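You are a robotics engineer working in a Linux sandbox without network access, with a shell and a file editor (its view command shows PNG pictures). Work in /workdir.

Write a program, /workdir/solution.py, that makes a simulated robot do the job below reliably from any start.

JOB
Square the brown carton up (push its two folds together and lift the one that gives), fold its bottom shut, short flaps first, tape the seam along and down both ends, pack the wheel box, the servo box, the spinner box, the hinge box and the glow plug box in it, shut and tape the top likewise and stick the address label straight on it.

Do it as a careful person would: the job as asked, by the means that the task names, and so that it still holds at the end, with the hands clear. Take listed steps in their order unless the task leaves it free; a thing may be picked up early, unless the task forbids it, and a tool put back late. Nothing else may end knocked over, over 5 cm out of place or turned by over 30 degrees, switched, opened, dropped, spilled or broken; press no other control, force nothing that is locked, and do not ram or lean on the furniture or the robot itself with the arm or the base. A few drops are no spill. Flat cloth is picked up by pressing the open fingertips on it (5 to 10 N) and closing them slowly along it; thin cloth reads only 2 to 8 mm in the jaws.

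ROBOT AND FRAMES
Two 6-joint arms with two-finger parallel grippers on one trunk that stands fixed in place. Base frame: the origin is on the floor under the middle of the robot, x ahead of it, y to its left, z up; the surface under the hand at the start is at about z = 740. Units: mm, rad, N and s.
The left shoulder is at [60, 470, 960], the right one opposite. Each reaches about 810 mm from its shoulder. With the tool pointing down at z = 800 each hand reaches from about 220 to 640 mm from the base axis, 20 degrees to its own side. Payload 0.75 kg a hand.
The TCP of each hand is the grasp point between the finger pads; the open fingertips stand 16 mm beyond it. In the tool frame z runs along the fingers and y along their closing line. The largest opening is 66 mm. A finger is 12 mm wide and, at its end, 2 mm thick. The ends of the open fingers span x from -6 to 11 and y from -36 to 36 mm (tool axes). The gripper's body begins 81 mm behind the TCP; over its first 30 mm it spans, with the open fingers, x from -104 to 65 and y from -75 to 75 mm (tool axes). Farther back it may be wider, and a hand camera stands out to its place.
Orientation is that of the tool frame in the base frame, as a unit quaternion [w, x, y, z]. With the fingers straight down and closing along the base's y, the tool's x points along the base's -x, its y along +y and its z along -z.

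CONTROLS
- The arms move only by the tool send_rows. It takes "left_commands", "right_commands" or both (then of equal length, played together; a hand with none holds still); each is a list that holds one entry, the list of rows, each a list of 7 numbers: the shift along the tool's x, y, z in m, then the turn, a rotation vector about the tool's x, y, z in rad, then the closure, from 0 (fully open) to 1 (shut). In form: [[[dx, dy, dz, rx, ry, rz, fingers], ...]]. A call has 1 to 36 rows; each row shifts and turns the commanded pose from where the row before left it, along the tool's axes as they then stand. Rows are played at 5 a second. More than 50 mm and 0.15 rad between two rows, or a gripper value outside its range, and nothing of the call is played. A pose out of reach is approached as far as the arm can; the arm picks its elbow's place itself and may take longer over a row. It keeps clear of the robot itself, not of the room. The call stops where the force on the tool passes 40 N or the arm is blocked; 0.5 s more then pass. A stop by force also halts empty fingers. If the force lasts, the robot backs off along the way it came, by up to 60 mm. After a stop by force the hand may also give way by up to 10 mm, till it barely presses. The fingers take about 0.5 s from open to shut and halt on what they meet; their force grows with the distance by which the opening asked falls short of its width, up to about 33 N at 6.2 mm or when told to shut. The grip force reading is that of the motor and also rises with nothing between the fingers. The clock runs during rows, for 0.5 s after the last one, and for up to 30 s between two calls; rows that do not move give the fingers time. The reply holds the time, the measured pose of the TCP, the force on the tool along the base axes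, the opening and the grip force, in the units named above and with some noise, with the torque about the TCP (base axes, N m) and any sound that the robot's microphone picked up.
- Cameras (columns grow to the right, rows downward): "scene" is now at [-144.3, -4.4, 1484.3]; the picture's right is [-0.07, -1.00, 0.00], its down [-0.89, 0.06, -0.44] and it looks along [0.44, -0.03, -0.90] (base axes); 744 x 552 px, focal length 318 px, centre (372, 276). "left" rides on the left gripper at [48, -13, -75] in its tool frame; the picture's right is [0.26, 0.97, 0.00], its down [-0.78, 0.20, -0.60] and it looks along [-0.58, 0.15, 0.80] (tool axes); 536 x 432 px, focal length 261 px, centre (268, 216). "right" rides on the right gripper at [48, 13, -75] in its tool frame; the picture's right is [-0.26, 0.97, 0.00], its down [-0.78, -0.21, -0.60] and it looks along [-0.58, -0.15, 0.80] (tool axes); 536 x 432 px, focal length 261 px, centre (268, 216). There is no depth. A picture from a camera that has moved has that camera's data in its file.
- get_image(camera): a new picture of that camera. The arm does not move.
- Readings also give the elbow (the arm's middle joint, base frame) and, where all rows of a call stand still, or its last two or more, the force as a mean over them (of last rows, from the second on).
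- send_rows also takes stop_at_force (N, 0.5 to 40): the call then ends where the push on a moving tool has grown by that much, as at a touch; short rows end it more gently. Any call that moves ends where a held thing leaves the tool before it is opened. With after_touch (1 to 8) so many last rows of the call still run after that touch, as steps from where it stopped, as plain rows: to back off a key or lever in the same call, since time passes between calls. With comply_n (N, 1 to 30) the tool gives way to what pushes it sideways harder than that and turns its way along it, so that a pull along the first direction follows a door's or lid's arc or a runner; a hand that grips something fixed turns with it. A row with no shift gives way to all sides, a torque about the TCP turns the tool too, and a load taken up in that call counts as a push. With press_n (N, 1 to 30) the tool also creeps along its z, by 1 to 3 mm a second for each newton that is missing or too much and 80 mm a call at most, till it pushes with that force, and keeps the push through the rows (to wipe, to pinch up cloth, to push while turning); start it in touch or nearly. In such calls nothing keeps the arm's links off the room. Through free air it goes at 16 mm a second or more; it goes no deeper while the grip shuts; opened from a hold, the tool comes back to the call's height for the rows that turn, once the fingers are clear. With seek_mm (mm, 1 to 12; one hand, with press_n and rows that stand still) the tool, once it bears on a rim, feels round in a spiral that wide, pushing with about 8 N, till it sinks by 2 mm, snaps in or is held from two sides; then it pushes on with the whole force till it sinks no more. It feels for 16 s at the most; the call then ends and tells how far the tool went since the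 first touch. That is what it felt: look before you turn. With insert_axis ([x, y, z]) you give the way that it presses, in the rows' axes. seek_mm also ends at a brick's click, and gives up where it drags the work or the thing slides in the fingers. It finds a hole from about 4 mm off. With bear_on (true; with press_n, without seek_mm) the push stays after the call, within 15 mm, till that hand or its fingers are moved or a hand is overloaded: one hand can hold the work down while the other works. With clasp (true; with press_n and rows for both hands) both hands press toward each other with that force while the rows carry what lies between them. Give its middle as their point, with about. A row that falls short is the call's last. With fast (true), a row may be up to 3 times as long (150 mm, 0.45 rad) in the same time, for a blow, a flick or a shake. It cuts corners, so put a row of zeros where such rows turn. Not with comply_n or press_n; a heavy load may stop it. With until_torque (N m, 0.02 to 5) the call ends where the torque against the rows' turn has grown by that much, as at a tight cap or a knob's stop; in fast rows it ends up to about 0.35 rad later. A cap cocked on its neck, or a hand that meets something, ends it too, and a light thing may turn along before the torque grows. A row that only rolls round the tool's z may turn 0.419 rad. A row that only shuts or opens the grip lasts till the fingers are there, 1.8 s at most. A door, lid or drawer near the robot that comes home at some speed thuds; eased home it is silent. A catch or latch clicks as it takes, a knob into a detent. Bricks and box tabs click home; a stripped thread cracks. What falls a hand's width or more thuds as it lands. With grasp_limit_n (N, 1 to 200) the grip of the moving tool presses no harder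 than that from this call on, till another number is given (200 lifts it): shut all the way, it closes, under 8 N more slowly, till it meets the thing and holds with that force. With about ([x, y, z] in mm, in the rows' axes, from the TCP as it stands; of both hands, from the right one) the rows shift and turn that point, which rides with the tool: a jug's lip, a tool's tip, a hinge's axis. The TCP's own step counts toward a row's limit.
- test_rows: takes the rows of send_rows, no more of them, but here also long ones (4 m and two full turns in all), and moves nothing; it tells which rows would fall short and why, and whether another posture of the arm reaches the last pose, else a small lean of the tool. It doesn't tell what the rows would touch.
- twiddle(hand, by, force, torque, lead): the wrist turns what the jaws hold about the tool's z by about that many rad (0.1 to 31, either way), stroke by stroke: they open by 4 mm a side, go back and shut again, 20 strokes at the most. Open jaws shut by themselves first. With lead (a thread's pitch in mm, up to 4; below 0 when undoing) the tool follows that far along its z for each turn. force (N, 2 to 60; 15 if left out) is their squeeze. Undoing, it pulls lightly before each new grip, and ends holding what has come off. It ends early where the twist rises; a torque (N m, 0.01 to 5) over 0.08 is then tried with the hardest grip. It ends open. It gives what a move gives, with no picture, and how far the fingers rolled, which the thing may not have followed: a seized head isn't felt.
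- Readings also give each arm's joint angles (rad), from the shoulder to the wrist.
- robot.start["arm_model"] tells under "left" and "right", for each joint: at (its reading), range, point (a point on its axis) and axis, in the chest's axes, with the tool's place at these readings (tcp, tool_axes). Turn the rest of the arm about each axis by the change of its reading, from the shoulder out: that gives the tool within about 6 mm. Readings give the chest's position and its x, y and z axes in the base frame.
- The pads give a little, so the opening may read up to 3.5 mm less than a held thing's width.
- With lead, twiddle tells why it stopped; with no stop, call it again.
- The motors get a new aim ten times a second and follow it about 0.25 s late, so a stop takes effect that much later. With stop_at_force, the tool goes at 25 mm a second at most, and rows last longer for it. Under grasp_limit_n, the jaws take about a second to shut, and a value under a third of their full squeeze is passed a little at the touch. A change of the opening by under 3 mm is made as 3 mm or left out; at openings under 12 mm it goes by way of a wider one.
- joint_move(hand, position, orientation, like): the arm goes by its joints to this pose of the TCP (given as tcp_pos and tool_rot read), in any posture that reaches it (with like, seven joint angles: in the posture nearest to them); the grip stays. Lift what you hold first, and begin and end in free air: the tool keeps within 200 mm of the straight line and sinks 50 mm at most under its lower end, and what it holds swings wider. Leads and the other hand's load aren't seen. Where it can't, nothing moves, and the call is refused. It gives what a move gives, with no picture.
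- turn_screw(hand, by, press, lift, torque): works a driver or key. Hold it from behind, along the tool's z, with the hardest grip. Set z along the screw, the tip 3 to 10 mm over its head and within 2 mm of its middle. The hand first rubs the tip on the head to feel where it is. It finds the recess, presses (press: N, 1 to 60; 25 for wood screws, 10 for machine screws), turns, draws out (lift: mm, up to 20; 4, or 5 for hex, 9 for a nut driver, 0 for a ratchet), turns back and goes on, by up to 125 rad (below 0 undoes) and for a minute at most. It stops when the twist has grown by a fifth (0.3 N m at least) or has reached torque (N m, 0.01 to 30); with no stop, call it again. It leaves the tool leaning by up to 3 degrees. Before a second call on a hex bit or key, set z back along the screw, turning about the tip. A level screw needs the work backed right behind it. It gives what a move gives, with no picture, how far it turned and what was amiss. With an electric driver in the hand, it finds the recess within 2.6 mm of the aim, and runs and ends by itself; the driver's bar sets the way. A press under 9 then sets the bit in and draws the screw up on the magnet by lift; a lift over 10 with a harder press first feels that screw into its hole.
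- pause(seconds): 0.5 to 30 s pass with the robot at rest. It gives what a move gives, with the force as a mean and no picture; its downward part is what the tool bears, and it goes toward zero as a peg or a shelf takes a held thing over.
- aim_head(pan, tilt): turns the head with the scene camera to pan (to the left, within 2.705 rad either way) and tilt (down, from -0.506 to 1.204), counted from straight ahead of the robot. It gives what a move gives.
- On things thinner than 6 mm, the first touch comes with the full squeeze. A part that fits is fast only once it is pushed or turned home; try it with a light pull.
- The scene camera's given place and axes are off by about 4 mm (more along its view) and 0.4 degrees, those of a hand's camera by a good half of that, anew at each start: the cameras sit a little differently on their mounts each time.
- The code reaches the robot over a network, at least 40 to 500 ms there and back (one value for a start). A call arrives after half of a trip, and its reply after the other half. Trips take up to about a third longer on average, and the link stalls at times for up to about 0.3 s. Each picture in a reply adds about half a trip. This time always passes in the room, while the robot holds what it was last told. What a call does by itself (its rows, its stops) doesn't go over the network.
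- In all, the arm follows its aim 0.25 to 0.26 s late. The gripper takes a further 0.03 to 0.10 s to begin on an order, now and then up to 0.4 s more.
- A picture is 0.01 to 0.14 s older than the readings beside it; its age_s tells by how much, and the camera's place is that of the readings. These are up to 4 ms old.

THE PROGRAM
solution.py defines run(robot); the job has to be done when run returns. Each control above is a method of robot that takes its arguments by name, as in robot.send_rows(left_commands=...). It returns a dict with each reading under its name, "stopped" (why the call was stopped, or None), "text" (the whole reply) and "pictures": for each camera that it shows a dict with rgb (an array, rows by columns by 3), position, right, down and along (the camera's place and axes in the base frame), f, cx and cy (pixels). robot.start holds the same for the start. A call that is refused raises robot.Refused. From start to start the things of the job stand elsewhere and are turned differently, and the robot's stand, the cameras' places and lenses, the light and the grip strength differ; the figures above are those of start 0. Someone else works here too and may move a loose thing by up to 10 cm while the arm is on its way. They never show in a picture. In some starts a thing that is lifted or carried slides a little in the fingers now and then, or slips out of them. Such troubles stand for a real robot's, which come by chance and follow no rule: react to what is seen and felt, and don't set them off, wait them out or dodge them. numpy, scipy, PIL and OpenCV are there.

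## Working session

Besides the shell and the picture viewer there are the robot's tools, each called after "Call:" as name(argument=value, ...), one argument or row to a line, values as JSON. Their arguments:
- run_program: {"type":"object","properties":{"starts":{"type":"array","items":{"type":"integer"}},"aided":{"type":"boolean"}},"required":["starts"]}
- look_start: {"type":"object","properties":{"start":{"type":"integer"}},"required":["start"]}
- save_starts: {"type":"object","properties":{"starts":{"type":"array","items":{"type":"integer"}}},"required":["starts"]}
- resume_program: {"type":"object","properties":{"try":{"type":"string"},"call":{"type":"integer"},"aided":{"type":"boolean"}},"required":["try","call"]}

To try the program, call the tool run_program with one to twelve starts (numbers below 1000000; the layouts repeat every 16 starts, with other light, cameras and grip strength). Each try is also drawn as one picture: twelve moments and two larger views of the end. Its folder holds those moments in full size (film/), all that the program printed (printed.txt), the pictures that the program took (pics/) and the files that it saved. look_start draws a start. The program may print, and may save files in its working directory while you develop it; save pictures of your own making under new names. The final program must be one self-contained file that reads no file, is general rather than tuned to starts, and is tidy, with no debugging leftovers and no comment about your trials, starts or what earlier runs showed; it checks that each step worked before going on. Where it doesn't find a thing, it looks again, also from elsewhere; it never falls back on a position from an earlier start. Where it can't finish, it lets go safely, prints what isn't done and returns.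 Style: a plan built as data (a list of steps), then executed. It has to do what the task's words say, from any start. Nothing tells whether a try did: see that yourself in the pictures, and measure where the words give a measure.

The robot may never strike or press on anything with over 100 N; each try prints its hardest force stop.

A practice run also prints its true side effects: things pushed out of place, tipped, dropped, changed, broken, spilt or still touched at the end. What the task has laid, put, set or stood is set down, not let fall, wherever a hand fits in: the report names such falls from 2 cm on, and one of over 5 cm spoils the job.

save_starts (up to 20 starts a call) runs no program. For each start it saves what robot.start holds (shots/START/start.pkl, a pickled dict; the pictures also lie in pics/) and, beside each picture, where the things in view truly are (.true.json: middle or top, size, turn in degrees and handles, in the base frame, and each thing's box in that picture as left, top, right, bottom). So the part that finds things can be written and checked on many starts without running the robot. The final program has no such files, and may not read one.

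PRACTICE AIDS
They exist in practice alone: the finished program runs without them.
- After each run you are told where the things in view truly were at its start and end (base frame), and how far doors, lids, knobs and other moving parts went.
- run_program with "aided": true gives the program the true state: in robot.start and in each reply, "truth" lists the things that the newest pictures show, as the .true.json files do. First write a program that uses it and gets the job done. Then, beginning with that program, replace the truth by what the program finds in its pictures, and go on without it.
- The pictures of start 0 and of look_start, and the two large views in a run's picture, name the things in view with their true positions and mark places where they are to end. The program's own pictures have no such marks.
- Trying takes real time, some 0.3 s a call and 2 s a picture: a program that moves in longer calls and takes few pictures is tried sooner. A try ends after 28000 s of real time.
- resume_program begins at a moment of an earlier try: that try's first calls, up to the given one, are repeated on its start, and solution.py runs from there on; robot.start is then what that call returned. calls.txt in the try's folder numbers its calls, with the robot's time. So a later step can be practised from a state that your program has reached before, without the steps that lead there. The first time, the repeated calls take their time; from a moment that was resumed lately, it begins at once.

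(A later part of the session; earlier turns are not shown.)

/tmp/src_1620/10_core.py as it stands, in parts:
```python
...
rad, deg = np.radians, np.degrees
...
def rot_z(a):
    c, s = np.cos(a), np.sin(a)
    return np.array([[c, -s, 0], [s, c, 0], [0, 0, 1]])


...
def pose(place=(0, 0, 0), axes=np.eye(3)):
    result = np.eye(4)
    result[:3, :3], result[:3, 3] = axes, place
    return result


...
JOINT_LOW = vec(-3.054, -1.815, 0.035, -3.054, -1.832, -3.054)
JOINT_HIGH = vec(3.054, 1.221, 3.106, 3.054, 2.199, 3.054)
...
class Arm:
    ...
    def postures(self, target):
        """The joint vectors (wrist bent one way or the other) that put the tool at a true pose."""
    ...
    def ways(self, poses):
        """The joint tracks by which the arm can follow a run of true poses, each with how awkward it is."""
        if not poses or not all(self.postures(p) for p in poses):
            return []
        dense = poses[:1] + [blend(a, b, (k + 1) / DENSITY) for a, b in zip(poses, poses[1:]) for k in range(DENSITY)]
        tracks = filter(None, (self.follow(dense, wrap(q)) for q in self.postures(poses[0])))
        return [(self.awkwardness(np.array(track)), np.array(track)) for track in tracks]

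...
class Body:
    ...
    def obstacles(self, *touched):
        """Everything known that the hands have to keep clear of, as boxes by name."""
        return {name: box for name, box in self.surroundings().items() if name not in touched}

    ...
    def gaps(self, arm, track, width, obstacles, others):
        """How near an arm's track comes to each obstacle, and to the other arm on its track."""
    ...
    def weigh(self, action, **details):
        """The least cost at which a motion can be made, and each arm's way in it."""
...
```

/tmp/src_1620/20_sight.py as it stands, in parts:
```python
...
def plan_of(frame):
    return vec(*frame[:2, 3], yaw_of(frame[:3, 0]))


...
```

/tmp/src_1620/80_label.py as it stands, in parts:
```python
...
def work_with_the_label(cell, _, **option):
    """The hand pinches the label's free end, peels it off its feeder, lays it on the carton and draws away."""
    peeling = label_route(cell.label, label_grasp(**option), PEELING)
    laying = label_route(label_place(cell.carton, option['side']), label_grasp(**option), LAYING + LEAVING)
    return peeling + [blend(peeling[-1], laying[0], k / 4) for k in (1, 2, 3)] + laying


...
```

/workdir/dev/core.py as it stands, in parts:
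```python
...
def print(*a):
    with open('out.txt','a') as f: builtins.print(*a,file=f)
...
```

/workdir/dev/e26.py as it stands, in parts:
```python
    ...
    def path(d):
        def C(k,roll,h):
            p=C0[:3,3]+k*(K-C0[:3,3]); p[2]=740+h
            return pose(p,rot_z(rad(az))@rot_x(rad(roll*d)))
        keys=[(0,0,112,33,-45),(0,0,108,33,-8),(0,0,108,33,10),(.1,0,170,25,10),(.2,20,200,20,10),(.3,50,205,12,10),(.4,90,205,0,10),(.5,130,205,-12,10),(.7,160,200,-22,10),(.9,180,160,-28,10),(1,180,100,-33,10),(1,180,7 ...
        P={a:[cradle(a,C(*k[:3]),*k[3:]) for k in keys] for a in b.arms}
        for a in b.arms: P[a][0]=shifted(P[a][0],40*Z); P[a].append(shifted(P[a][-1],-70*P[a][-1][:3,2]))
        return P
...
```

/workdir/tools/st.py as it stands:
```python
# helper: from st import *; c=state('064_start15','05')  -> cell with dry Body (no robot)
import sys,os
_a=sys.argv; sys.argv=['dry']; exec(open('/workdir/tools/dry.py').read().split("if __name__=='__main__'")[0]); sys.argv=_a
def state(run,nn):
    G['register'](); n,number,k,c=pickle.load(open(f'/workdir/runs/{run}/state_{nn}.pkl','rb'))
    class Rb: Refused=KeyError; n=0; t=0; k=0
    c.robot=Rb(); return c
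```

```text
truly, at the end (base frame, mm): glow plug box middle [448.0, -93.0, 758.0], turned 54.0 degrees; address label middle [366.0, -110.0, 845.0], turned 56.0 degrees; blue tape gun middle [454.0, -475.0, 769.0], turned 4.0 degrees; brown carton back top flap middle [363.0, -116.0, 843.0], turned to 90.3 degrees (shut 90.0, open 0.0); brown carton back wall middle [341.0, -148.0, 792.0], turned to 90.9 degrees (shut 90.0, open 0.0); brown carton right top flap middle [444.0, -125.0, 837.0], turned to 93.4 degrees (shut 90.0, open 0.0); label feeder middle [581.0, -325.0, 777.0], turned -90.0 degrees; brown carton right wall middle [476.0, -147.0, 792.0], turned to 89.1 degrees (shut 90.0, open 0.0); brown carton front top flap middle [404.0, -51.0, 843.0], turned to 90.4 degrees (shut 90.0, open 0.0); brown carton left top flap middle [323.0, -42.0, 838.0], turned to 91.4 degrees (shut 90.0, open 0.0)
truly, parts that move: brown carton back bottom flap turns from 90 (shut) to 0 (open) degrees: 0 at the start, -5.3 to 90.5 on the way, 90.1 at the end; brown carton front bottom flap turns from 90 (shut) to 0 (open) degrees: 0 at the start, -1.4 to 90.5 on the way, 90.1 at the end; brown carton left bottom flap turns from 90 (shut) to 0 (open) degrees: 0 at the start, 0 to 155 on the way, 90 at the end; brown carton back wall turns from 90 (shut) to 0 (open) degrees: 178 at the start, 46.7 to 178 on the way, 90.9 at the end; brown carton left wall turns from 90 (shut) to 0 (open) degrees: 2 at the start, 2 to 133.3 on the way, 89.1 at the end; brown carton back top flap turns from 90 (shut) to 0 (open) degrees: 0 at the start, -44.6 to 90.5 on the way, 90.3 at the end; brown carton front top flap turns from 90 (shut) to 0 (open) degrees: 0 at the start, -44.6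 to 90.4 on the way, 90.4 at the end; brown carton left top flap turns from 90 (shut) to 0 (open) degrees: 0 at the start, -0.3 to 149.2 on the way, 91.4 at the end

start 186: the program ran to its end; ended at 811 s after 394 calls; force stops 0; side effects: none; picture: runs/130_start186/film.png
truly, at the start (base frame, mm): brown carton middle [516.0, -38.0, 742.0], turned -87.0 degrees; wheel box middle [396.0, 140.0, 753.0], turned 118.0 degrees; brown carton inside top [472.0, -41.0, 818.0], turned -87.0 degrees; servo box middle [444.0, 253.0, 755.0], turned -134.0 degrees; spinner box middle [536.0, 239.0, 760.0], turned 52.0 degrees; hinge box middle [637.0, 284.0, 750.0], turned 144.0 degrees; glow plug box middle [529.0, 126.0, 751.0], turned 36.0 degrees; address label middle [608.0, -407.0, 815.0], turned -101.0 degrees; brown carton front bottom flap middle [427.0, -44.0, 742.0], turned to 0.0 degrees (shut 90.0, open 0.0); brown carton left bottom flap middle [429.0, -8.0, 748.0], turned to 0.0 degrees (shut 90.0, open 0.0); brown carton back bottom flap middle [436.0, -193.0, 751.0], turned to 0.0 degrees (shut 90.0, open 0.0); brown carton left wall middle [514.0, -3.0, 748.0], turned to 2.0 degrees (shut 90.0, open 0.0); brown carton back wall middle [525.0, -188.0, 751.0], turned to 178.0 degrees (shut 90.0, open 0.0); brown carton left top flap middle [599.0, 2.0, 748.0], turned to 0.0 degrees (shut 90.0, open 0.0); brown carton front top flap middle [605.0, -33.0, 742.0], turned to 0.0 degrees (shut 90.0, open 0.0); brown carton back top flap middle [614.0, -183.0, 751.0], turned to 0.0 degrees (shut 90.0, open 0.0)
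truly, at the end (base frame, mm): glow plug box middle [498.0, -89.0, 758.0], turned -127.0 degrees; address label middle [409.0, -103.0, 845.0], turned 53.0 degrees; brown carton back top flap middle [410.0, -111.0, 843.0], turned to 90.2 degrees (shut 90.0, open 0.0); brown carton back wall middle [387.0, -141.0, 792.0], turned to 92.2 degrees (shut 90.0, open 0.0); brown carton right top flap middle [489.0, -124.0, 837.0], turned to 93.0 degrees (shut 90.0, open 0.0); label feeder middle [633.0, -412.0, 777.0], turned -101.0 degrees; blue tape gun middle [564.0, -566.0, 769.0], turned -3.0 degrees; brown carton right wall middle [520.0, -146.0, 792.0], turned to 87.8 degrees (shut 90.0, open 0.0)
truly, parts that move: brown carton front bottom flap turns from 90 (shut) to 0 (open) degrees: 0 at the start, -1.4 to 90.4 on the way, 90 at the end; brown carton left bottom flap turns from 90 (shut) to 0 (open) degrees: 0 at the start, 0 to 154.1 on the way, 89.9 at the end; brown carton back bottom flap turns from 90 (shut) to 0 (open) degrees: 0 at the start, -6.5 to 90.4 on the way, 90 at the end; brown carton left wall turns from 90 (shut) to 0 (open) degrees: 2 at the start, 2 to 135 on the way, 87.8 at the end; brown carton back wall turns from 90 (shut) to 0 (open) degrees: 178 at the start, 45 to 178 on the way, 92.2 at the end; brown carton left top flap turns from 90 (shut) to 0 (open) degrees: 0 at the start, -0.5 to 149 on the way, 90.5 at the end; brown carton front top flap turns from 90 (shut) to 0 (open) degrees: 0 at the start, -43.4 to 90.3 on the way, 90.3 at the end; brown carton back top flap turns from 90 (shut) to 0 (open) degrees: 0 at the start, -44.9 to 90.4 on the way, 90.2 at the end

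start 188: the program ran to its end; ended at 750 s after 363 calls; force stops 0; side effects: none; picture: runs/130_start188/film.png
truly, at the start (base frame, mm): brown carton middle [473.0, 3.0, 742.0], turned -93.0 degrees; wheel box middle [507.0, 196.0, 753.0], turned -73.0 degrees; brown carton inside top [428.0, 5.0, 818.0], turned -93.0 degrees; servo box middle [511.0, 380.0, 755.0], turned 103.0 degrees; spinner box middle [401.0, 241.0, 760.0], turned -103.0 degrees; hinge box middle [705.0, 275.0, 750.0], turned -126.0 degrees; glow plug box middle [503.0, 285.0, 751.0], turned -10.0 degrees; address label middle [671.0, -352.0, 815.0], turned -91.0 degrees; brown carton back bottom flap middle [375.0, -141.0, 751.0], turned to 0.0 degrees (shut 90.0, open 0.0); brown carton back wall middle [463.0, -147.0, 751.0], turned to 178.0 degrees (shut 90.0, open 0.0); brown carton front bottom flap middle [384.0, 8.0, 742.0], turned to 0.0 degrees (shut 90.0, open 0.0); brown carton left bottom flap middle [390.0, 43.0, 748.0], turned to 0.0 degrees (shut 90.0, open 0.0); brown carton left wall middle [475.0, 38.0, 748.0], turned to 2.0 degrees (shut 90.0, open 0.0); brown carton back top flap middle [552.0, -152.0, 751.0], turned to 0.0 degrees (shut 90.0, open 0.0); brown carton front top flap middle [561.0, -3.0, 742.0], turned to 0.0 degrees (shut 90.0, open 0.0); brown carton left top flap middle [559.0, 33.0, 748.0], turned to 0.0 degrees (shut 90.0, open 0.0)
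truly, at the end (base frame, mm): glow plug box middle [502.0, -94.0, 758.0], turned 56.0 degrees; address label middle [671.0, -352.0, 815.0], turned -91.0 degrees; brown carton back top flap middle [415.0, -122.0, 843.0], turned to 90.3 degrees (shut 90.0, open 0.0); brown carton back wall middle [393.0, -153.0, 792.0], turned to 91.6 degrees (shut 90.0, open 0.0); blue tape gun middle [564.0, -518.0, 769.0], turned -1.0 degrees; brown carton left top flap middle [376.0, -46.0, 838.0], turned to 91.8 degrees (shut 90.0, open 0.0)
truly, parts that move: brown carton back bottom flap turns from 90 (shut) to 0 (open) degrees: 0 at the start, -6.1 to 90.4 on the way, 90 at the end; brown carton back wall turns from 90 (shut) to 0 (open) degrees: 178 at the start, 45 to 178 on the way, 91.6 at the end; brown carton front bottom flap turns from 90 (shut) to 0 (open) degrees: 0 at the start, 0 to 90.4 on the way, 90.1 at the end; brown carton left bottom flap turns from 90 (shut) to 0 (open) degrees: 0 at the start, 0 to 153.2 on the way, 89.9 at the end; brown carton left wall turns from 90 (shut) to 0 (open) degrees: 2 at the start, 2 to 135 on the way, 88.4 at the end; brown carton back top flap turns from 90 (shut) to 0 (open) degrees: 0 at the start, -43.8 to 90.5 on the way, 90.3 at the end; brown carton front top flap turns from 90 (shut) to 0 (open) degrees: 0 at the start, -43.9 to 90.4 on the way, 90.4 at the end; brown carton left top flap turns from 90 (shut) to 0 (open) degrees: 0 at the start, -5.7 to 149 on the way, 91.8 at the end
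Could not take the label: no way is found for the work with the label.
Not done: take the label; stick it on; take the hands clear

start 190: the program ran to its end; ended at 769 s after 346 calls; force stops 0; side effects: none; picture: runs/130_start190/film.png
truly, at the start (base frame, mm): brown carton middle [450.0, 114.0, 742.0], turned -76.0 degrees; wheel box middle [656.0, 260.0, 753.0], turned -4.0 degrees; brown carton inside top [406.0, 103.0, 818.0], turned -76.0 degrees; servo box middle [417.0, 490.0, 755.0], turned -84.0 degrees; spinner box middle [635.0, 359.0, 760.0], turned -164.0 degrees; hinge box middle [527.0, 392.0, 750.0], turned 118.0 degrees; glow plug box middle [485.0, 292.0, 751.0], turned -8.0 degrees; address label middle [654.0, -303.0, 815.0], turned -93.0 degrees; brown carton back bottom flap middle [400.0, -54.0, 751.0], turned to 0.0 degrees (shut 90.0, open 0.0); brown carton front bottom flap middle [363.0, 92.0, 742.0], turned to 0.0 degrees (shut 90.0, open 0.0); brown carton left bottom flap middle [359.0, 127.0, 748.0], turned to 0.0 degrees (shut 90.0, open 0.0); brown carton back wall middle [486.0, -32.0, 751.0], turned to 178.0 degrees (shut 90.0, open 0.0); brown carton left wall middle [441.0, 148.0, 748.0], turned to 2.0 degrees (shut 90.0, open 0.0); brown carton left top flap middle [523.0, 168.0, 748.0], turned to 0.0 degrees (shut 90.0, open 0.0); brown carton front top flap middle [536.0, 135.0, 742.0], turned to 0.0 degrees (shut 90.0, open 0.0); brown carton back top flap middle [572.0, -10.0, 751.0], turned to 0.0 degrees (shut 90.0, open 0.0)
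truly, at the end (base frame, mm): glow plug box middle [507.0, -100.0, 758.0], turned -126.0 degrees; address label middle [410.0, -126.0, 845.0], turned 55.0 degrees; brown carton back top flap middle [410.0, -132.0, 843.0], turned to 90.3 degrees (shut 90.0, open 0.0); brown carton back wall middle [388.0, -163.0, 792.0], turned to 92.0 degrees (shut 90.0, open 0.0); brown carton right top flap middle [490.0, -144.0, 836.0], turned to 94.5 degrees (shut 90.0, open 0.0); blue tape gun middle [565.0, -479.0, 769.0], turned 1.0 degrees; brown carton right wall middle [521.0, -165.0, 792.0], turned to 88.0 degrees (shut 90.0, open 0.0); brown carton left top flap middle [372.0, -55.0, 839.0], turned to 90.3 degrees (shut 90.0, open 0.0); brown carton front top flap middle [451.0, -67.0, 843.0], turned to 90.3 degrees (shut 90.0, open 0.0)
truly, parts that move: brown carton back bottom flap turns from 90 (shut) to 0 (open) degrees: 0 at the start, -3.6 to 90.4 on the way, 90.1 at the end; brown carton front bottom flap turns from 90 (shut) to 0 (open) degrees: 0 at the start, 0 to 90.4 on the way, 90.1 at the end; brown carton left bottom flap turns from 90 (shut) to 0 (open) degrees: 0 at the start, 0 to 155.1 on the way, 89.9 at the end; brown carton back wall turns from 90 (shut) to 0 (open) degrees: 178 at the start, 45.7 to 178 on the way, 92 at the end; brown carton left wall turns from 90 (shut) to 0 (open) degrees: 2 at the start, 2 to 134.3 on the way, 88 at the end; brown carton left top flap turns from 90 (shut) to 0 (open) degrees: 0 at the start, -4.3 to 148.2 on the way, 90.3 at the end; brown carton front top flap turns from 90 (shut) to 0 (open) degrees: 0 at the start, -42.9 to 90.4 on the way, 90.3 at the end; brown carton back top flap turns from 90 (shut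) to 0 (open) degrees: 0 at the start, -44.6 to 90.5 on the way, 90.3 at the end

start 191: the program ran to its end; ended at 762 s after 345 calls; force stops 0; side effects: none; picture: runs/130_start191/film.png
truly, at the start (base frame, mm): brown carton middle [470.0, 90.0, 742.0], turned -90.0 degrees; wheel box middle [593.0, 424.0, 753.0], turned 84.0 degrees; brown carton inside top [425.0, 90.0, 818.0], turned -90.0 degrees; servo box middle [423.0, 299.0, 755.0], turned -132.0 degrees; spinner box middle [333.0, 334.0, 760.0], turned -58.0 degrees; hinge box middle [342.0, 470.0, 750.0], turned 83.0 degrees; glow plug box middle [435.0, 464.0, 751.0], turned 82.0 degrees; address label middle [605.0, -275.0, 815.0], turned -90.0 degrees; brown carton back bottom flap middle [381.0, -60.0, 751.0], turned to 0.0 degrees (shut 90.0, open 0.0); brown carton back wall middle [470.0, -60.0, 751.0], turned to 178.0 degrees (shut 90.0, open 0.0); brown carton front bottom flap middle [381.0, 90.0, 742.0], turned to 0.0 degrees (shut 90.0, open 0.0); brown carton left bottom flap middle [385.0, 125.0, 748.0], turned to 0.0 degrees (shut 90.0, open 0.0); brown carton left wall middle [470.0, 125.0, 748.0], turned to 2.0 degrees (shut 90.0, open 0.0); brown carton back top flap middle [559.0, -60.0, 751.0], turned to 0.0 degrees (shut 90.0, open 0.0); brown carton front top flap middle [559.0, 90.0, 742.0], turned to 0.0 degrees (shut 90.0, open 0.0); carton leaflet middle [677.0, 35.0, 885.0], turned -90.0 degrees
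truly, at the end (base frame, mm): brown carton middle [428.0, -27.0, 792.0], turned -37.0 degrees; glow plug box middle [452.0, -98.0, 758.0], turned -130.0 degrees; address label middle [363.0, -116.0, 845.0], turned 53.0 degrees; blue tape gun middle [512.0, -413.0, 769.0], turned 7.0 degrees; brown carton back top flap middle [363.0, -123.0, 843.0], turned to 90.3 degrees (shut 90.0, open 0.0); brown carton right top flap middle [443.0, -136.0, 836.0], turned to 95.3 degrees (shut 90.0, open 0.0); brown carton back wall middle [340.0, -153.0, 792.0], turned to 92.1 degrees (shut 90.0, open 0.0); brown carton right wall middle [474.0, -158.0, 792.0], turned to 87.9 degrees (shut 90.0, open 0.0); brown carton front top flap middle [405.0, -58.0, 843.0], turned to 90.3 degrees (shut 90.0, open 0.0); brown carton left top flap middle [326.0, -45.0, 839.0], turned to 90.7 degrees (shut 90.0, open 0.0)
truly, parts that move: brown carton back bottom flap turns from 90 (shut) to 0 (open) degrees: 0 at the start, -3.2 to 90.5 on the way, 90 at the end; brown carton back wall turns from 90 (shut) to 0 (open) degrees: 178 at the start, 45 to 178 on the way, 92.1 at the end; brown carton front bottom flap turns from 90 (shut) to 0 (open) degrees: 0 at the start, -1.1 to 90.5 on the way, 90 at the end; brown carton left bottom flap turns from 90 (shut) to 0 (open) degrees: 0 at the start, 0 to 155.9 on the way, 89.9 at the end; brown carton left wall turns from 90 (shut) to 0 (open) degrees: 2 at the start, 2 to 135 on the way, 87.9 at the end; brown carton back top flap turns from 90 (shut) to 0 (open) degrees: 0 at the start, -45.2 to 90.5 on the way, 90.3 at the end; brown carton front top flap turns from 90 (shut) to 0 (open) degrees: 0 at the start, -43.5 to 90.4 on the way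, 90.3 at the end; brown carton left top flap turns from 90 (shut) to 0 (open) degrees: 0 at the start, 0 to 149.2 on the way, 90.7 at the end

start 192: the program ran to its end; ended at 787 s after 371 calls; force stops 0; side effects: none; picture: runs/130_start192/film.png
truly, at the start (base frame, mm): brown carton middle [302.0, -146.0, 742.0], turned -88.0 degrees; wheel box middle [402.0, 163.0, 753.0], turned -169.0 degrees; brown carton inside top [258.0, -148.0, 818.0], turned -88.0 degrees; servo box middle [503.0, 120.0, 755.0], turned 91.0 degrees; spinner box middle [289.0, 248.0, 760.0], turned 21.0 degrees; hinge box middle [450.0, 313.0, 750.0], turned 109.0 degrees; glow plug box middle [306.0, 113.0, 751.0], turned -99.0 degrees; address label middle [481.0, -459.0, 815.0], turned -98.0 degrees; carton leaflet middle [577.0, -165.0, 885.0], turned -90.0 degrees; brown carton back top flap middle [396.0, -293.0, 751.0], turned to 0.0 degrees (shut 90.0, open 0.0); brown carton back wall middle [307.0, -296.0, 751.0], turned to 178.0 degrees (shut 90.0, open 0.0); brown carton front top flap middle [391.0, -143.0, 742.0], turned to 0.0 degrees (shut 90.0, open 0.0); brown carton left top flap middle [386.0, -109.0, 748.0], turned to 0.0 degrees (shut 90.0, open 0.0); brown carton left wall middle [301.0, -111.0, 748.0], turned to 2.0 degrees (shut 90.0, open 0.0); brown carton back bottom flap middle [218.0, -299.0, 751.0], turned to 0.0 degrees (shut 90.0, open 0.0); brown carton left bottom flap middle [216.0, -114.0, 748.0], turned to 0.0 degrees (shut 90.0, open 0.0)
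truly, at the end (base frame, mm): glow plug box middle [412.0, -102.0, 758.0], turned 49.0 degrees; address label middle [325.0, -119.0, 845.0], turned 49.0 degrees; label feeder middle [507.0, -462.0, 777.0], turned -98.0 degrees; brown carton right top flap middle [401.0, -143.0, 838.0], turned to 92.4 degrees (shut 90.0, open 0.0); brown carton back top flap middle [321.0, -123.0, 843.0], turned to 90.3 degrees (shut 90.0, open 0.0); brown carton back wall middle [296.0, -152.0, 792.0], turned to 91.1 degrees (shut 90.0, open 0.0); brown carton right wall middle [430.0, -168.0, 792.0], turned to 88.9 degrees (shut 90.0, open 0.0); blue tape gun middle [401.0, -649.0, 769.0], turned 12.0 degrees; carton leaflet middle [577.0, -165.0, 885.0], turned -90.0 degrees; brown carton front top flap middle [371.0, -64.0, 843.0], turned to 90.3 degrees (shut 90.0, open 0.0); brown carton left top flap middle [291.0, -44.0, 839.0], turned to 90.7 degrees (shut 90.0, open 0.0)
truly, parts that move: brown carton back top flap turns from 90 (shut) to 0 (open) degrees: 0 at the start, -44.3 to 90.5 on the way, 90.3 at the end; brown carton back wall turns from 90 (shut) to 0 (open) degrees: 178 at the start, 45 to 178 on the way, 91.1 at the end; brown carton front top flap turns from 90 (shut) to 0 (open) degrees: 0 at the start, -43.4 to 90.4 on the way, 90.3 at the end; brown carton left top flap turns from 90 (shut) to 0 (open) degrees: 0 at the start, -0.6 to 146.9 on the way, 90.7 at the end; brown carton left wall turns from 90 (shut) to 0 (open) degrees: 2 at the start, 2 to 135 on the way, 88.9 at the end; brown carton back bottom flap turns from 90 (shut) to 0 (open) degrees: 0 at the start, -3.8 to 90.4 on the way, 90.1 at the end; brown carton left bottom flap turns from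 90 (shut) to 0 (open) degrees: 0 at the start, 0 to 152.3 on the way, 89.9 at the end; brown carton front bottom flap turns from 90 (shut) to 0 (open) degrees: 0 at the start, -1.4 to 90.4 on the way, 90.1 at the end

start 193: the program ran to its end; ended at 777 s after 336 calls; force stops 0; side effects: none; picture: runs/130_start193/film.png
truly, at the start (base frame, mm): brown carton middle [390.0, -51.0, 742.0], turned -84.0 degrees; wheel box middle [320.0, 283.0, 753.0], turned -15.0 degrees; brown carton inside top [345.0, -56.0, 818.0], turned -84.0 degrees; servo box middle [311.0, 160.0, 755.0], turned -8.0 degrees; spinner box middle [396.0, 377.0, 760.0], turned -131.0 degrees; hinge box middle [572.0, 258.0, 750.0], turned -97.0 degrees; glow plug box middle [588.0, 356.0, 751.0], turned 1.0 degrees; address label middle [580.0, -358.0, 815.0], turned -95.0 degrees; brown carton front bottom flap middle [301.0, -61.0, 742.0], turned to 0.0 degrees (shut 90.0, open 0.0); brown carton left bottom flap middle [301.0, -25.0, 748.0], turned to 0.0 degrees (shut 90.0, open 0.0); brown carton back bottom flap middle [318.0, -210.0, 751.0], turned to 0.0 degrees (shut 90.0, open 0.0); brown carton left wall middle [386.0, -16.0, 748.0], turned to 2.0 degrees (shut 90.0, open 0.0); brown carton back wall middle [406.0, -200.0, 751.0], turned to 178.0 degrees (shut 90.0, open 0.0); brown carton front top flap middle [478.0, -41.0, 742.0], turned to 0.0 degrees (shut 90.0, open 0.0); brown carton left top flap middle [470.0, -7.0, 748.0], turned to 0.0 degrees (shut 90.0, open 0.0); brown carton back top flap middle [494.0, -190.0, 751.0], turned to 0.0 degrees (shut 90.0, open 0.0)
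truly, at the end (base frame, mm): glow plug box middle [449.0, -105.0, 758.0], turned 48.0 degrees; address label middle [364.0, -122.0, 845.0], turned 51.0 degrees; blue tape gun middle [464.0, -549.0, 769.0], turned 11.0 degrees; brown carton back top flap middle [361.0, -129.0, 843.0], turned to 90.2 degrees (shut 90.0, open 0.0); brown carton right top flap middle [439.0, -145.0, 836.0], turned to 94.1 degrees (shut 90.0, open 0.0); brown carton back wall middle [337.0, -158.0, 792.0], turned to 92.2 degrees (shut 90.0, open 0.0); brown carton right wall middle [470.0, -168.0, 792.0], turned to 87.8 degrees (shut 90.0, open 0.0); label feeder middle [605.0, -360.0, 777.0], turned -95.0 degrees; brown carton front top flap middle [405.0, -65.0, 843.0], turned to 90.3 degrees (shut 90.0, open 0.0); brown carton left top flap middle [327.0, -50.0, 839.0], turned to 90.1 degrees (shut 90.0, open 0.0)
truly, parts that move: brown carton front bottom flap turns from 90 (shut) to 0 (open) degrees: 0 at the start, -1.4 to 90.4 on the way, 90.1 at the end; brown carton left bottom flap turns from 90 (shut) to 0 (open) degrees: 0 at the start, 0 to 154.5 on the way, 89.9 at the end; brown carton back bottom flap turns from 90 (shut) to 0 (open) degrees: 0 at the start, -1.5 to 90.4 on the way, 90.1 at the end; brown carton left wall turns from 90 (shut) to 0 (open) degrees: 2 at the start, 2 to 134.9 on the way, 87.8 at the end; brown carton back wall turns from 90 (shut) to 0 (open) degrees: 178 at the start, 45.1 to 178 on the way, 92.2 at the end; brown carton front top flap turns from 90 (shut) to 0 (open) degrees: 0 at the start, -44.2 to 90.4 on the way, 90.3 at the end; brown carton left top flap turns from 90 (shut) to 0 (open) degrees: 0 at the start, -0.9 to 148.3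 on the way, 90.1 at the end; brown carton back top flap turns from 90 (shut) to 0 (open) degrees: 0 at the start, -44.3 to 90.4 on the way, 90.2 at the end

start 197: the program ran to its end; ended at 808 s after 360 calls; force stops 0; side effects: none; picture: runs/130_start197/film.png
truly, at the start (base frame, mm): brown carton middle [363.0, -101.0, 742.0], turned -84.0 degrees; wheel box middle [461.0, 102.0, 753.0], turned -90.0 degrees; brown carton inside top [318.0, -105.0, 818.0], turned -84.0 degrees; servo box middle [334.0, 187.0, 755.0], turned 63.0 degrees; spinner box middle [586.0, 213.0, 760.0], turned 110.0 degrees; hinge box middle [451.0, 233.0, 750.0], turned 142.0 degrees; glow plug box middle [338.0, 284.0, 751.0], turned 50.0 degrees; address label middle [497.0, -424.0, 815.0], turned -90.0 degrees; brown carton front bottom flap middle [274.0, -110.0, 742.0], turned to 0.0 degrees (shut 90.0, open 0.0); brown carton back bottom flap middle [290.0, -259.0, 751.0], turned to 0.0 degrees (shut 90.0, open 0.0); brown carton left bottom flap middle [275.0, -75.0, 748.0], turned to 0.0 degrees (shut 90.0, open 0.0); brown carton back wall middle [378.0, -250.0, 751.0], turned to 178.0 degrees (shut 90.0, open 0.0); brown carton left wall middle [359.0, -66.0, 748.0], turned to 2.0 degrees (shut 90.0, open 0.0); brown carton front top flap middle [451.0, -91.0, 742.0], turned to 0.0 degrees (shut 90.0, open 0.0); brown carton left top flap middle [444.0, -57.0, 748.0], turned to 0.0 degrees (shut 90.0, open 0.0); brown carton back top flap middle [467.0, -240.0, 751.0], turned to 0.0 degrees (shut 90.0, open 0.0)
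truly, at the end (base frame, mm): glow plug box middle [448.0, -92.0, 758.0], turned -128.0 degrees; address label middle [361.0, -116.0, 845.0], turned 53.0 degrees; label feeder middle [523.0, -424.0, 777.0], turned -90.0 degrees; brown carton back top flap middle [358.0, -122.0, 843.0], turned to 90.2 degrees (shut 90.0, open 0.0); brown carton right top flap middle [437.0, -136.0, 836.0], turned to 94.4 degrees (shut 90.0, open 0.0); blue tape gun middle [448.0, -602.0, 769.0], turned 7.0 degrees; brown carton back wall middle [335.0, -152.0, 792.0], turned to 92.2 degrees (shut 90.0, open 0.0); brown carton right wall middle [468.0, -159.0, 792.0], turned to 87.8 degrees (shut 90.0, open 0.0); brown carton front top flap middle [401.0, -58.0, 843.0], turned to 90.3 degrees (shut 90.0, open 0.0); brown carton left top flap middle [322.0, -43.0, 839.0], turned to 90.5 degrees (shut 90.0, open 0.0)
truly, parts that move: brown carton front bottom flap turns from 90 (shut) to 0 (open) degrees: 0 at the start, 0 to 90.4 on the way, 90 at the end; brown carton back bottom flap turns from 90 (shut) to 0 (open) degrees: 0 at the start, -0.4 to 90.4 on the way, 90 at the end; brown carton left bottom flap turns from 90 (shut) to 0 (open) degrees: 0 at the start, 0 to 154.2 on the way, 89.9 at the end; brown carton back wall turns from 90 (shut) to 0 (open) degrees: 178 at the start, 45 to 178 on the way, 92.2 at the end; brown carton left wall turns from 90 (shut) to 0 (open) degrees: 2 at the start, 2 to 135 on the way, 87.8 at the end; brown carton front top flap turns from 90 (shut) to 0 (open) degrees: 0 at the start, -44.5 to 90.4 on the way, 90.3 at the end; brown carton left top flap turns from 90 (shut) to 0 (open) degrees: 0 at the start, -1.8 to 149.2 on the way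, 90.5 at the end; brown carton back top flap turns from 90 (shut) to 0 (open) degrees: 0 at the start, -44 to 90.5 on the way, 90.2 at the end

start 198: the program ran to its end; ended at 790 s after 388 calls; force stops 0; side effects: none; picture: runs/130_start198/film.png
truly, at the start (base frame, mm): wheel box middle [417.0, 308.0, 753.0], turned -128.0 degrees; brown carton inside top [364.0, -143.0, 818.0], turned -71.0 degrees; servo box middle [466.0, 154.0, 755.0], turned -146.0 degrees; spinner box middle [543.0, 48.0, 760.0], turned -139.0 degrees; hinge box middle [659.0, 112.0, 750.0], turned 92.0 degrees; glow plug box middle [433.0, 55.0, 751.0], turned 72.0 degrees; address label middle [645.0, -468.0, 815.0], turned -93.0 degrees; brown carton back bottom flap middle [372.0, -299.0, 751.0], turned to 0.0 degrees (shut 90.0, open 0.0); brown carton front bottom flap middle [322.0, -157.0, 742.0], turned to 0.0 degrees (shut 90.0, open 0.0); brown carton left bottom flap middle [314.0, -123.0, 748.0], turned to 0.0 degrees (shut 90.0, open 0.0); brown carton back wall middle [455.0, -269.0, 751.0], turned to 178.0 degrees (shut 90.0, open 0.0); brown carton left wall middle [394.0, -95.0, 748.0], turned to 2.0 degrees (shut 90.0, open 0.0); brown carton back top flap middle [539.0, -240.0, 751.0], turned to 0.0 degrees (shut 90.0, open 0.0); brown carton front top flap middle [490.0, -99.0, 742.0], turned to 0.0 degrees (shut 90.0, open 0.0); brown carton left top flap middle [475.0, -67.0, 748.0], turned to 0.0 degrees (shut 90.0, open 0.0); carton leaflet middle [677.0, -165.0, 885.0], turned -90.0 degrees
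truly, at the end (base frame, mm): brown carton middle [426.0, -27.0, 792.0], turned -39.0 degrees; glow plug box middle [448.0, -97.0, 758.0], turned -131.0 degrees; address label middle [361.0, -115.0, 845.0], turned 52.0 degrees; brown carton back top flap middle [359.0, -121.0, 843.0], turned to 90.2 degrees (shut 90.0, open 0.0); brown carton right top flap middle [437.0, -136.0, 836.0], turned to 94.3 degrees (shut 90.0, open 0.0); brown carton back wall middle [335.0, -151.0, 792.0], turned to 92.5 degrees (shut 90.0, open 0.0); brown carton right wall middle [468.0, -159.0, 792.0], turned to 87.5 degrees (shut 90.0, open 0.0); brown carton front top flap middle [402.0, -57.0, 843.0], turned to 90.3 degrees (shut 90.0, open 0.0); brown carton left top flap middle [324.0, -42.0, 839.0], turned to 90.5 degrees (shut 90.0, open 0.0)
truly, parts that move: brown carton back bottom flap turns from 90 (shut) to 0 (open) degrees: 0 at the start, -3.9 to 90.4 on the way, 90 at the end; brown carton front bottom flap turns from 90 (shut) to 0 (open) degrees: 0 at the start, 0 to 90.4 on the way, 90 at the end; brown carton left bottom flap turns from 90 (shut) to 0 (open) degrees: 0 at the start, 0 to 154.3 on the way, 89.9 at the end; brown carton back wall turns from 90 (shut) to 0 (open) degrees: 178 at the start, 45 to 178 on the way, 92.5 at the end; brown carton left wall turns from 90 (shut) to 0 (open) degrees: 2 at the start, 2 to 135 on the way, 87.5 at the end; brown carton back top flap turns from 90 (shut) to 0 (open) degrees: 0 at the start, -43.6 to 90.4 on the way, 90.2 at the end; brown carton front top flap turns from 90 (shut) to 0 (open) degrees: 0 at the start, -43.6 to 90.3 on the way, 90.3 at the end; brown carton left top flap turns from 90 (shut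) to 0 (open) degrees: 0 at the start, -0.8 to 149.1 on the way, 90.5 at the end
```

```bash
cd /workdir; cat src/80_label.py
```

```text
# ---------------------------------------------------------------- the label

PINCHED_AT = vec(-40, 0, 0)  # in the label's frame
# The fingertips' way from there, ahead and up. The label droops, so the hand draws back as it lays it down.
PEELING = [(-42, 12), (0, 3), (-12, 6), (-25, 30), (-25, 110)]
LAYING = [(16, 80), (16, 52), (9, 40), (4, 25), (0, 8)]
LEAVING = [(0, 12), (-32, 13), (-70, 40), (-70, 90)]
DABS = (47, 28, 9, -9, -28, -47)


def label_place(carton, side):
    """Where the label goes: on one long flap, along the seam."""
    return carton.frame @ pose((0, 34 * side, LONG_HINGE + CARD))


def label_route(frame, grasp, keys):
    return [frame @ shifted(grasp, (ahead, 0, up)) for ahead, up in keys]


def label_grasp(facing, tilt, swerve, **_):
    return tool_at(PINCHED_AT, rot_y(rad(tilt)) @ tool_axes(heading(rad(swerve)), y=facing * Z), TIP)


@motion('right', 24, ('label', 'carton'), side=(1, -1), facing=(1, -1), tilt=(20, 28, 36), swerve=(0, -15, 15, 30))
def work_with_the_label(cell, _, **option):
    """The hand pinches the label's free end, peels it off its feeder, lays it on the carton and draws away."""
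    peeling = label_route(cell.label, label_grasp(**option), PEELING)
    laying = label_route(label_place(cell.carton, option['side']), label_grasp(**option), LAYING + LEAVING)
    return peeling + [blend(peeling[-1], laying[0], k / 4) for k in (1, 2, 3)] + laying


def take_label(cell):
    arm = cell.right

    def label_stays():
        before, seen = cell.label, find_label(cell.look(), (cell.label, (110, 110)))
        cell.label = before if seen is None else seen
        return gap(before, cell.label)[0] < 12

    cell.park()
    cell.see_carton()
    cell.see_label()
    way = cell.approach(work_with_the_label, label_stays)[arm]
    cell.settle(arm)
    cell.move({arm: way.run[1]}, speed=60, dwell=1)
    cell.grip({arm: 0})
    cell.move({arm: way.run[2:9]}, speed=[30, 50, 100] + [150] * 4)
    arm.hold('label', label_grasp(**way.option), np.c_[grid((-30, 0, 30), (-20, 20), -20), [20] * 6], way.run[4::-1])


def drooping(x, y, yaw, *bends):
    """The white part of a label that hangs from the fingers as three stiff strips, having slid in them a little."""
    frame, strips = pose(PINCHED_AT, rot_y(bends[0])) @ pose((x, y, 0), rot_z(yaw)) @ pose(-17 * X), []
    for length, bend in zip((38, 38, 23.5), (0, *bends[1:])):
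        frame = frame @ pose(axes=rot_y(bend))
        strips.append(apply(frame, cuboid((0, -38, 0), (length, 38, 0))))
        frame = frame @ pose(38 * X)
    return np.array(strips)


def holds_label(cell):
    """Whether the head sees the label in the fingers; notes how it sits there."""
    arm = cell.right
    if not arm.held:
        return False
    view, frame, tilt = cell.look(), arm.at @ inverse(arm.grasp), np.arccos(abs(arm.grasp[2, 1]))
    (x, y, yaw, *_), support = fit([(view, whitish(view))], lambda values: apply(frame, drooping(*values)),
                                   (0, 0, 0, tilt, 0.25, 0.1), (5, 8, 0.15, 0.02, 0.1, 0.1), (12, 8, 4, 3))
    if support < 0.4:
        arm.hold(None)
        return False
    arm.grasp = turned(shifted(arm.grasp, (-x, -y, 0)), -yaw * Z, PINCHED_AT)
    return True


@motion('right', 0, side=(1, -1))
def laying_of_the_label(cell, arm, side):
    return label_route(label_place(cell.carton, side), arm.grasp, LAYING + LEAVING)


@motion('left', 44, ('carton', 'other arm'), tilt=(42, 34, 50), facing=(1, -1))
def pressing_on(cell, _, side, tilt, facing):
    """Dabs all along the label; rubbing would drag the carton."""
    axes = tool_axes(-Z - np.tan(rad(tilt)) * X, y=facing * Y)
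    keys = [(95, 80), (60, 35)] + [(x, z) for x in DABS for z in (14, -11, -11, -11, 14)] + [(-40, 70)]
    return [label_place(cell.carton, side) @ tool_at(vec(x, 0, z), axes, TIP - 8.5 * facing * X) for x, z in keys]


def stick_label(cell):
    """The right hand lays the label down and lets go once the left one presses on it."""
    left, right = cell.arms
    if not right.held:
        raise Trouble('no hand holds the label')
    laying = cell.approach(laying_of_the_label)[right]
    pressing = cell.choose(pressing_on, side=laying.option['side'])
    cell.swing(pressing, {left: pressing_on.width})
    cell.settle(right)
    cell.move({right: laying.run[1:len(LAYING)]}, speed=40)
    cell.move(legs(pressing, 1, 15), speed=70)
    cell.move({right: laying.run[len(LAYING):]}, speed=[20, 30, 100, 100], widths={right: 8})
    right.hold(None)
    cell.label_on_top = label_place(cell.carton, laying.option['side'])
    cell.move(legs(pressing, 15), speed=70)


def label_is_on(cell):
    """Whether the label lies flat, straight and wholly on the carton's top."""
    if cell.label_on_top is None:
        return False
    cell.park()
    top, view = cell.see_carton().frame @ pose((LONG_HINGE + CARD) * Z), cell.look()
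    (x, y, yaw), support = fit([(view, whitish(view))],
                               lambda p: apply(top @ pose((*p[:2], 0), rot_z(p[2])), LABEL_WHITE),
                               plan_of(inverse(top) @ cell.label_on_top), (15, 15, 0.1), (12, 8, 4, 3))
    return support > 0.7 and abs(yaw) < rad(6) and abs(x) < LENGTH / 2 - LABEL_HALF[0] and abs(y) < 44
```

```bash
cd /workdir; grep -n "def ways" -A40 src/10_core.py; grep -n "def motion" -B8 -A14 src/10_core.py; sed -n 1,45p tools/dry.py | cut -c1-220
```

```text
283:    def ways(self, poses):
284-        """The joint tracks by which the arm can follow a run of true poses, each with how awkward it is."""
285-        if not poses or not all(self.postures(p) for p in poses):
286-            return []
287-        dense = poses[:1] + [blend(a, b, (k + 1) / DENSITY) for a, b in zip(poses, poses[1:]) for k in range(DENSITY)]
288-        tracks = filter(None, (self.follow(dense, wrap(q)) for q in self.postures(poses[0])))
289-        return [(self.awkwardness(np.array(track)), np.array(track)) for track in tracks]
290-
291-    def awkwardness(self, track):
292-        travel = np.abs(np.diff(track, axis=0, prepend=[self.aim])).sum()
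293-        cramped, straight = 0.25 - self.slack(track), 0.35 - np.abs(track[:, 4]).min()
294-        stretched = 0.55 - track[:, 2].min()
295-        return 0.3 * travel + 30 * max(0, cramped) + 30 * max(0, straight) + 15 * max(0, stretched)
296-
297-    def command_for(self, q):
298-        """Aims at these joints; returns the joints to command, given that each trails by its friction."""
299-        self.lean = np.clip(self.lean + (q - self.aim) / 0.0015, -1, 1)
300-        self.aim = q
301-        reach = norm((self.chain(q)[1] - self.shoulder)[:2])
302-        rising = vec(-3, 2, 0, -3, -2, -4)
303-        falling = vec(2, 18 + 0.048 * reach, 15, 4, 4.5, 2)
304-        lag = (rising + falling + self.lean * (rising - falling)) / 2000
305-        return np.clip(q - lag - self.trim, JOINT_LOW + 0.004, JOINT_HIGH - 0.004)
306-
307-
308-# ---------------------------------------------------------------- both arms and the head
309-
310-ROW_TIME, ROWS_PER_CALL = 0.2, 36
311-MARGIN = 25.0
312-
313-
314-def closure_for(width):
315-    return float(np.clip(1 - width / FULL_OPENING, 0, 1))
316-
317-
318-def choices(**values):
319-    """All combinations of some named values, each with a handicap that grows the later its values are listed."""
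320-    combinations = product(*(enumerate(listed) for listed in values.values()))
321-    table = [(sum(rank for rank, _ in combination), dict(zip(values, (value for _, value in combination))))
322-             for combination in combinations]
323-    return sorted(table, key=lambda entry: entry[0])
327-# the same of the shared options. On their way the hands keep clear of all that they are not meant to touch.
328-# The wrist is bent as its sign says, or either way if that is zero.
329-Motion = namedtuple('Motion', 'make sides width touched shared wrist options')
330-# One way for an arm to make a motion: the option taken, its run of poses, its joint track and what it costs.
331-Way = namedtuple('Way', 'option run track cost')
332-BOTH = 'left right'
333-
334-
335:def motion(sides, width, touched=('carton',), shared=choices(), wrist=0, **options):
336-    return lambda make: Motion(make, sides.split(), width, touched, shared, wrist, choices(**options))
337-
338-
339-def legs(ways, first, last=None):
340-    """Part of each arm's run."""
341-    return {arm: way.run[first:last] for arm, way in ways.items()}
342-
343-
344-class Body:
345-    """Moves the arms to true poses."""
346-
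347-    def __init__(self, robot):
348-        self.robot = robot
349-        self.left, self.right = Arm('left', robot.start), Arm('right', robot.start)
# dry.py [layouts...]: kinematic dry run of the plan with perfect perception; prints chosen ways and troubles
import sys,os,pickle,subprocess,time
sys.path.insert(0,'/workdir/tools'); from surv import load,MATS,START
subprocess.run(['python3','/workdir/tools/build.py','out=/tmp/dry_%d.py'%os.getpid()]); os.chdir('/tmp')
G={'__name__':'sol'}; exec(open('/tmp/dry_%d.py'%os.getpid()).read(),G); globals().update({k:v for k,v in G.items() if k not in('load','__name__')})
LOG=[]; G['log']=lambda *a:LOG.append(' '.join(map(str,a))); G['save']=lambda *a:None
def put(a,q): a.aim=a.joints=np.array(q); a.read_pose=a.ideal(q)
def play(self,tracks,widths=None):
    n=max(len(t) for t in tracks.values()); self.robot.t+=n*.2+.8
    for a,t in tracks.items():
        t=np.array(t); j=np.abs(np.diff(t,axis=0,prepend=[a.aim])).max()
        if j>.9: LOG.append(f'   JUMP {a.side} {j:.2f}')
        put(a,t[-1]); w=(widths or {}).get(a)
        if w is not None:
            a.width=min(66,float(np.ravel(w)[-1]))
            if a.width==0 and n==4:
                tip=apply(a.goal,TIP); a.width=2.5
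                for k,(f,lie) in self.boxes.items():
                    if norm(tip-f[:3,3])<45: a.width=lie[int(abs(a.goal[:3,1]@f[:3,1])>.7)]-2
                if norm(tip-apply(self.gun,HELD_AT))<30: a.width=21.6
def call(self,c,**k):
    self.heard=''
    self.robot.t+=k.get('seconds',0)
def byj(self,a,q): put(a,q); LOG.append('   joint_move '+a.side); self.robot.t+=2
Body.play=play; Body.call=call; Body.go_by_joints=byj; Body.settle=lambda *a,**k:None
Carton.fitted=lambda s,v:s; Cell.look=lambda s,a=None:None; Cell.see_carton=lambda s,*a:s.carton; Cell.carton_stays=lambda s:True
Cell.see_box=Cell.see_gun=Cell.see_label=lambda *a:None; Cell.box_in=lambda s,v,n,r:s.boxes[n]
G["shows_tape"]=lambda *a,**k:True; G["holds_gun"]=lambda *a:True; G["find_gun"]=G["find_label"]=lambda *a:None
_ch=Body.choose
def why(self,action,**det):
    try: return _ch(self,action,**det)
    except Trouble:
        make,sides,width,touched,shared,options=action; arms=[getattr(self,k) for k in sides]; obstacles=self.obstacles(*touched)
        for _,common in shared[:2]:
          for a in arms:
            for _,o in options[:int(os.environ.get('N',6))]:
                run=make(self,a,**o,**common,**det); W=a.ways(run)
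                if not run: continue
                if W: LOG.append(f'  why {a.side[0]} {o} '+' | '.join('awk %.0f '%w+str({k:round(v) for k,v in self.gaps(a,t,width,obstacles,[self.other(a).aim] if len(arms)==1 else ()).items() if v<0}) for w,t in W)); c
                bad=[i for i,p in enumerate(run) if not a.postures(p)]
                if bad: LOG.append(f'  why {a.side[0]} {o} out of reach at {bad}'); continue
                out=[]
                for q in a.postures(run[0]):
                    q=wrap(q); dense=run[:1]+[blend(x,y,k/3) for x,y in zip(run,run[1:]) for k in(1,2,3)]
                    for i,p in enumerate(dense):
```

```bash
cd /workdir; cat > /tmp/t5.py <<'E'
import sys,time; sys.path.insert(0,'/workdir/tools')
from st import *
globals().update(G)
c=state('126_start172','25')
print(c.mat[:3,3],plan_of(c.label),c.label[2,3],c.carton.plan,c.right.errors, JOINT_LOW,JOINT_HIGH)
a=c.right; L0=c.label
def at(x,y,dyaw): return pose((x,y,L0[2,3]),rot_z(rad(dyaw-deg(plan_of(L0)[2])))@L0[:3,:3])
for dyaw in(-12,0,12):
  for y in(-330,-360,-400):
    row=[]
    for x in(640,660,680,700,720):
        c.label=at(x,y,dyaw); w=c.weigh(work_with_the_label)
        row.append('%5.1f %-14s'%(w[0],list(w[1][a].option.values()) if w[1] else ''))
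    print(dyaw,y,*row)
c.label=at(671,-352,-1)
for _,o in work_with_the_label.options:
    if o['side']<0: continue
    run=work_with_the_label.make(c,a,**o); W=a.ways(run)
    bad=[i for i,p in enumerate(run) if not a.postures(p)]
    k=next((k for k in range(1,len(run)+1) if not a.ways(run[:k])),None)
    print(o,'unreach',bad,'breaks',k,[({k:round(v) for k,v in c.gaps(a,t,24,c.obstacles('label','carton'),[c.left.aim]).items() if v<0}) for w,t in W])
E
python3 /tmp/t5.py
```

```text
[511.2 -84.5 740. ] [ 669.6 -351.5   -0. ] 814.0 [426.8 -93.9   2.5] [-0.  -0.  -0.   0.   0.   0.   5.1  0.6 -4.3  0.  -0.  -0.  -1.4 -0.3  2.7 -0.   0.   0. ] [-3.1 -1.8  0.  -3.1 -1.8 -3.1] [3.1 1.2 3.1 3.1 2.2 3.1]
-12 -330  16.3 [1, 1, 36, -15]  16.1 [1, 1, 36, -15]  15.8 [1, 1, 36, -15]  15.9 [1, 1, 36, -15]  16.2 [1, 1, 36, -15]
-12 -360  20.2 [1, 1, 36, -15]  20.7 [1, 1, 36, -15]  21.0 [1, 1, 36, 0]   20.4 [1, 1, 36, 0]   20.6 [1, 1, 36, 0] 
-12 -400  20.0 [1, 1, 36, -15]  20.3 [1, 1, 36, -15]  20.7 [1, 1, 36, -15]  18.5 [1, 1, 36, -15]  18.3 [1, 1, 36, -15]
0 -330  19.3 [1, 1, 36, -15]  16.8 [1, 1, 36, -15]  16.6 [1, 1, 36, -15]  16.2 [1, 1, 36, -15]  15.6 [1, 1, 36, -15]
0 -360  19.8 [1, 1, 36, -15]  20.4 [1, 1, 36, -15]  21.1 [1, 1, 36, -15]  21.7 [1, 1, 36, 0]   21.8 [1, 1, 36, 0] 
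0 -400  19.7 [1, 1, 36, -15]  20.2 [1, 1, 36, -15]  20.6 [1, 1, 36, -15]  18.4 [1, 1, 36, -15]  18.2 [1, 1, 36, -15]
12 -330  19.8 [1, 1, 36, -15]  20.5 [1, 1, 36, -15]  16.4 [1, 1, 36, -15]  16.4 [1, 1, 36, -15]  16.3 [1, 1, 36, -15]
12 -360  20.0 [1, 1, 36, -15]  20.6 [1, 1, 36, -15]  21.3 [1, 1, 36, -15]  19.2 [1, 1, 36, -15]  18.0 [1, 1, 36, -15]
12 -400  18.6 [1, -1, 28, 0]  19.2 [1, -1, 28, 0]  17.5 [1, 1, 36, -15]  17.3 [1, 1, 36, -15]  16.8 [1, 1, 36, -15]
{'side': 1, 'facing': 1, 'tilt': 20, 'swerve': 0} unreach [15, 16] breaks 9 []
{'side': 1, 'facing': 1, 'tilt': 20, 'swerve': -15} unreach [] breaks 16 []
{'side': 1, 'facing': 1, 'tilt': 28, 'swerve': 0} unreach [16] breaks 9 []
{'side': 1, 'facing': -1, 'tilt': 20, 'swerve': 0} unreach [15, 16] breaks 9 []
{'side': 1, 'facing': 1, 'tilt': 20, 'swerve': 15} unreach [8, 9, 10, 11, 12, 13, 14, 15, 16] breaks 9 []
{'side': 1, 'facing': 1, 'tilt': 28, 'swerve': -15} unreach [] breaks 17 []
{'side': 1, 'facing': 1, 'tilt': 36, 'swerve': 0} unreach [] breaks None [{}]
{'side': 1, 'facing': -1, 'tilt': 20, 'swerve': -15} unreach [] breaks 16 []
{'side': 1, 'facing': -1, 'tilt': 28, 'swerve': 0} unreach [] breaks 9 []
{'side': 1, 'facing': 1, 'tilt': 20, 'swerve': 30} unreach [8, 9, 10, 11, 12, 13, 14, 15, 16] breaks 9 []
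{'side': 1, 'facing': 1, 'tilt': 28, 'swerve': 15} unreach [8, 10, 11, 12, 13, 14, 15, 16] breaks 9 []
{'side': 1, 'facing': 1, 'tilt': 36, 'swerve': -15} unreach [] breaks None [{}]
{'side': 1, 'facing': -1, 'tilt': 20, 'swerve': 15} unreach [8, 10, 11, 12, 13, 14, 15, 16] breaks 9 []
{'side': 1, 'facing': -1, 'tilt': 28, 'swerve': -15} unreach [] breaks 17 []
{'side': 1, 'facing': -1, 'tilt': 36, 'swerve': 0} unreach [] breaks 9 []
{'side': 1, 'facing': 1, 'tilt': 28, 'swerve': 30} unreach [8, 9, 10, 11, 12, 13, 14, 15, 16] breaks 9 []
{'side': 1, 'facing': 1, 'tilt': 36, 'swerve': 15} unreach [14, 15, 16] breaks 12 []
{'side': 1, 'facing': -1, 'tilt': 20, 'swerve': 30} unreach [8, 9, 10, 11, 12, 13, 14, 15, 16] breaks 9 []
{'side': 1, 'facing': -1, 'tilt': 28, 'swerve': 15} unreach [12, 13, 14, 15, 16] breaks 11 []
{'side': 1, 'facing': -1, 'tilt': 36, 'swerve': -15} unreach [] breaks None [{}]
{'side': 1, 'facing': 1, 'tilt': 36, 'swerve': 30} unreach [8, 9, 10, 11, 12, 13, 14, 15, 16] breaks 9 []
{'side': 1, 'facing': -1, 'tilt': 28, 'swerve': 30} unreach [8, 9, 10, 11, 12, 13, 14, 15, 16] breaks 9 []
{'side': 1, 'facing': -1, 'tilt': 36, 'swerve': 15} unreach [14, 15, 16] breaks 9 []
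{'side': 1, 'facing': -1, 'tilt': 36, 'swerve': 30} unreach [8, 9, 10, 11, 12, 13, 14, 15, 16] breaks 8 []
```

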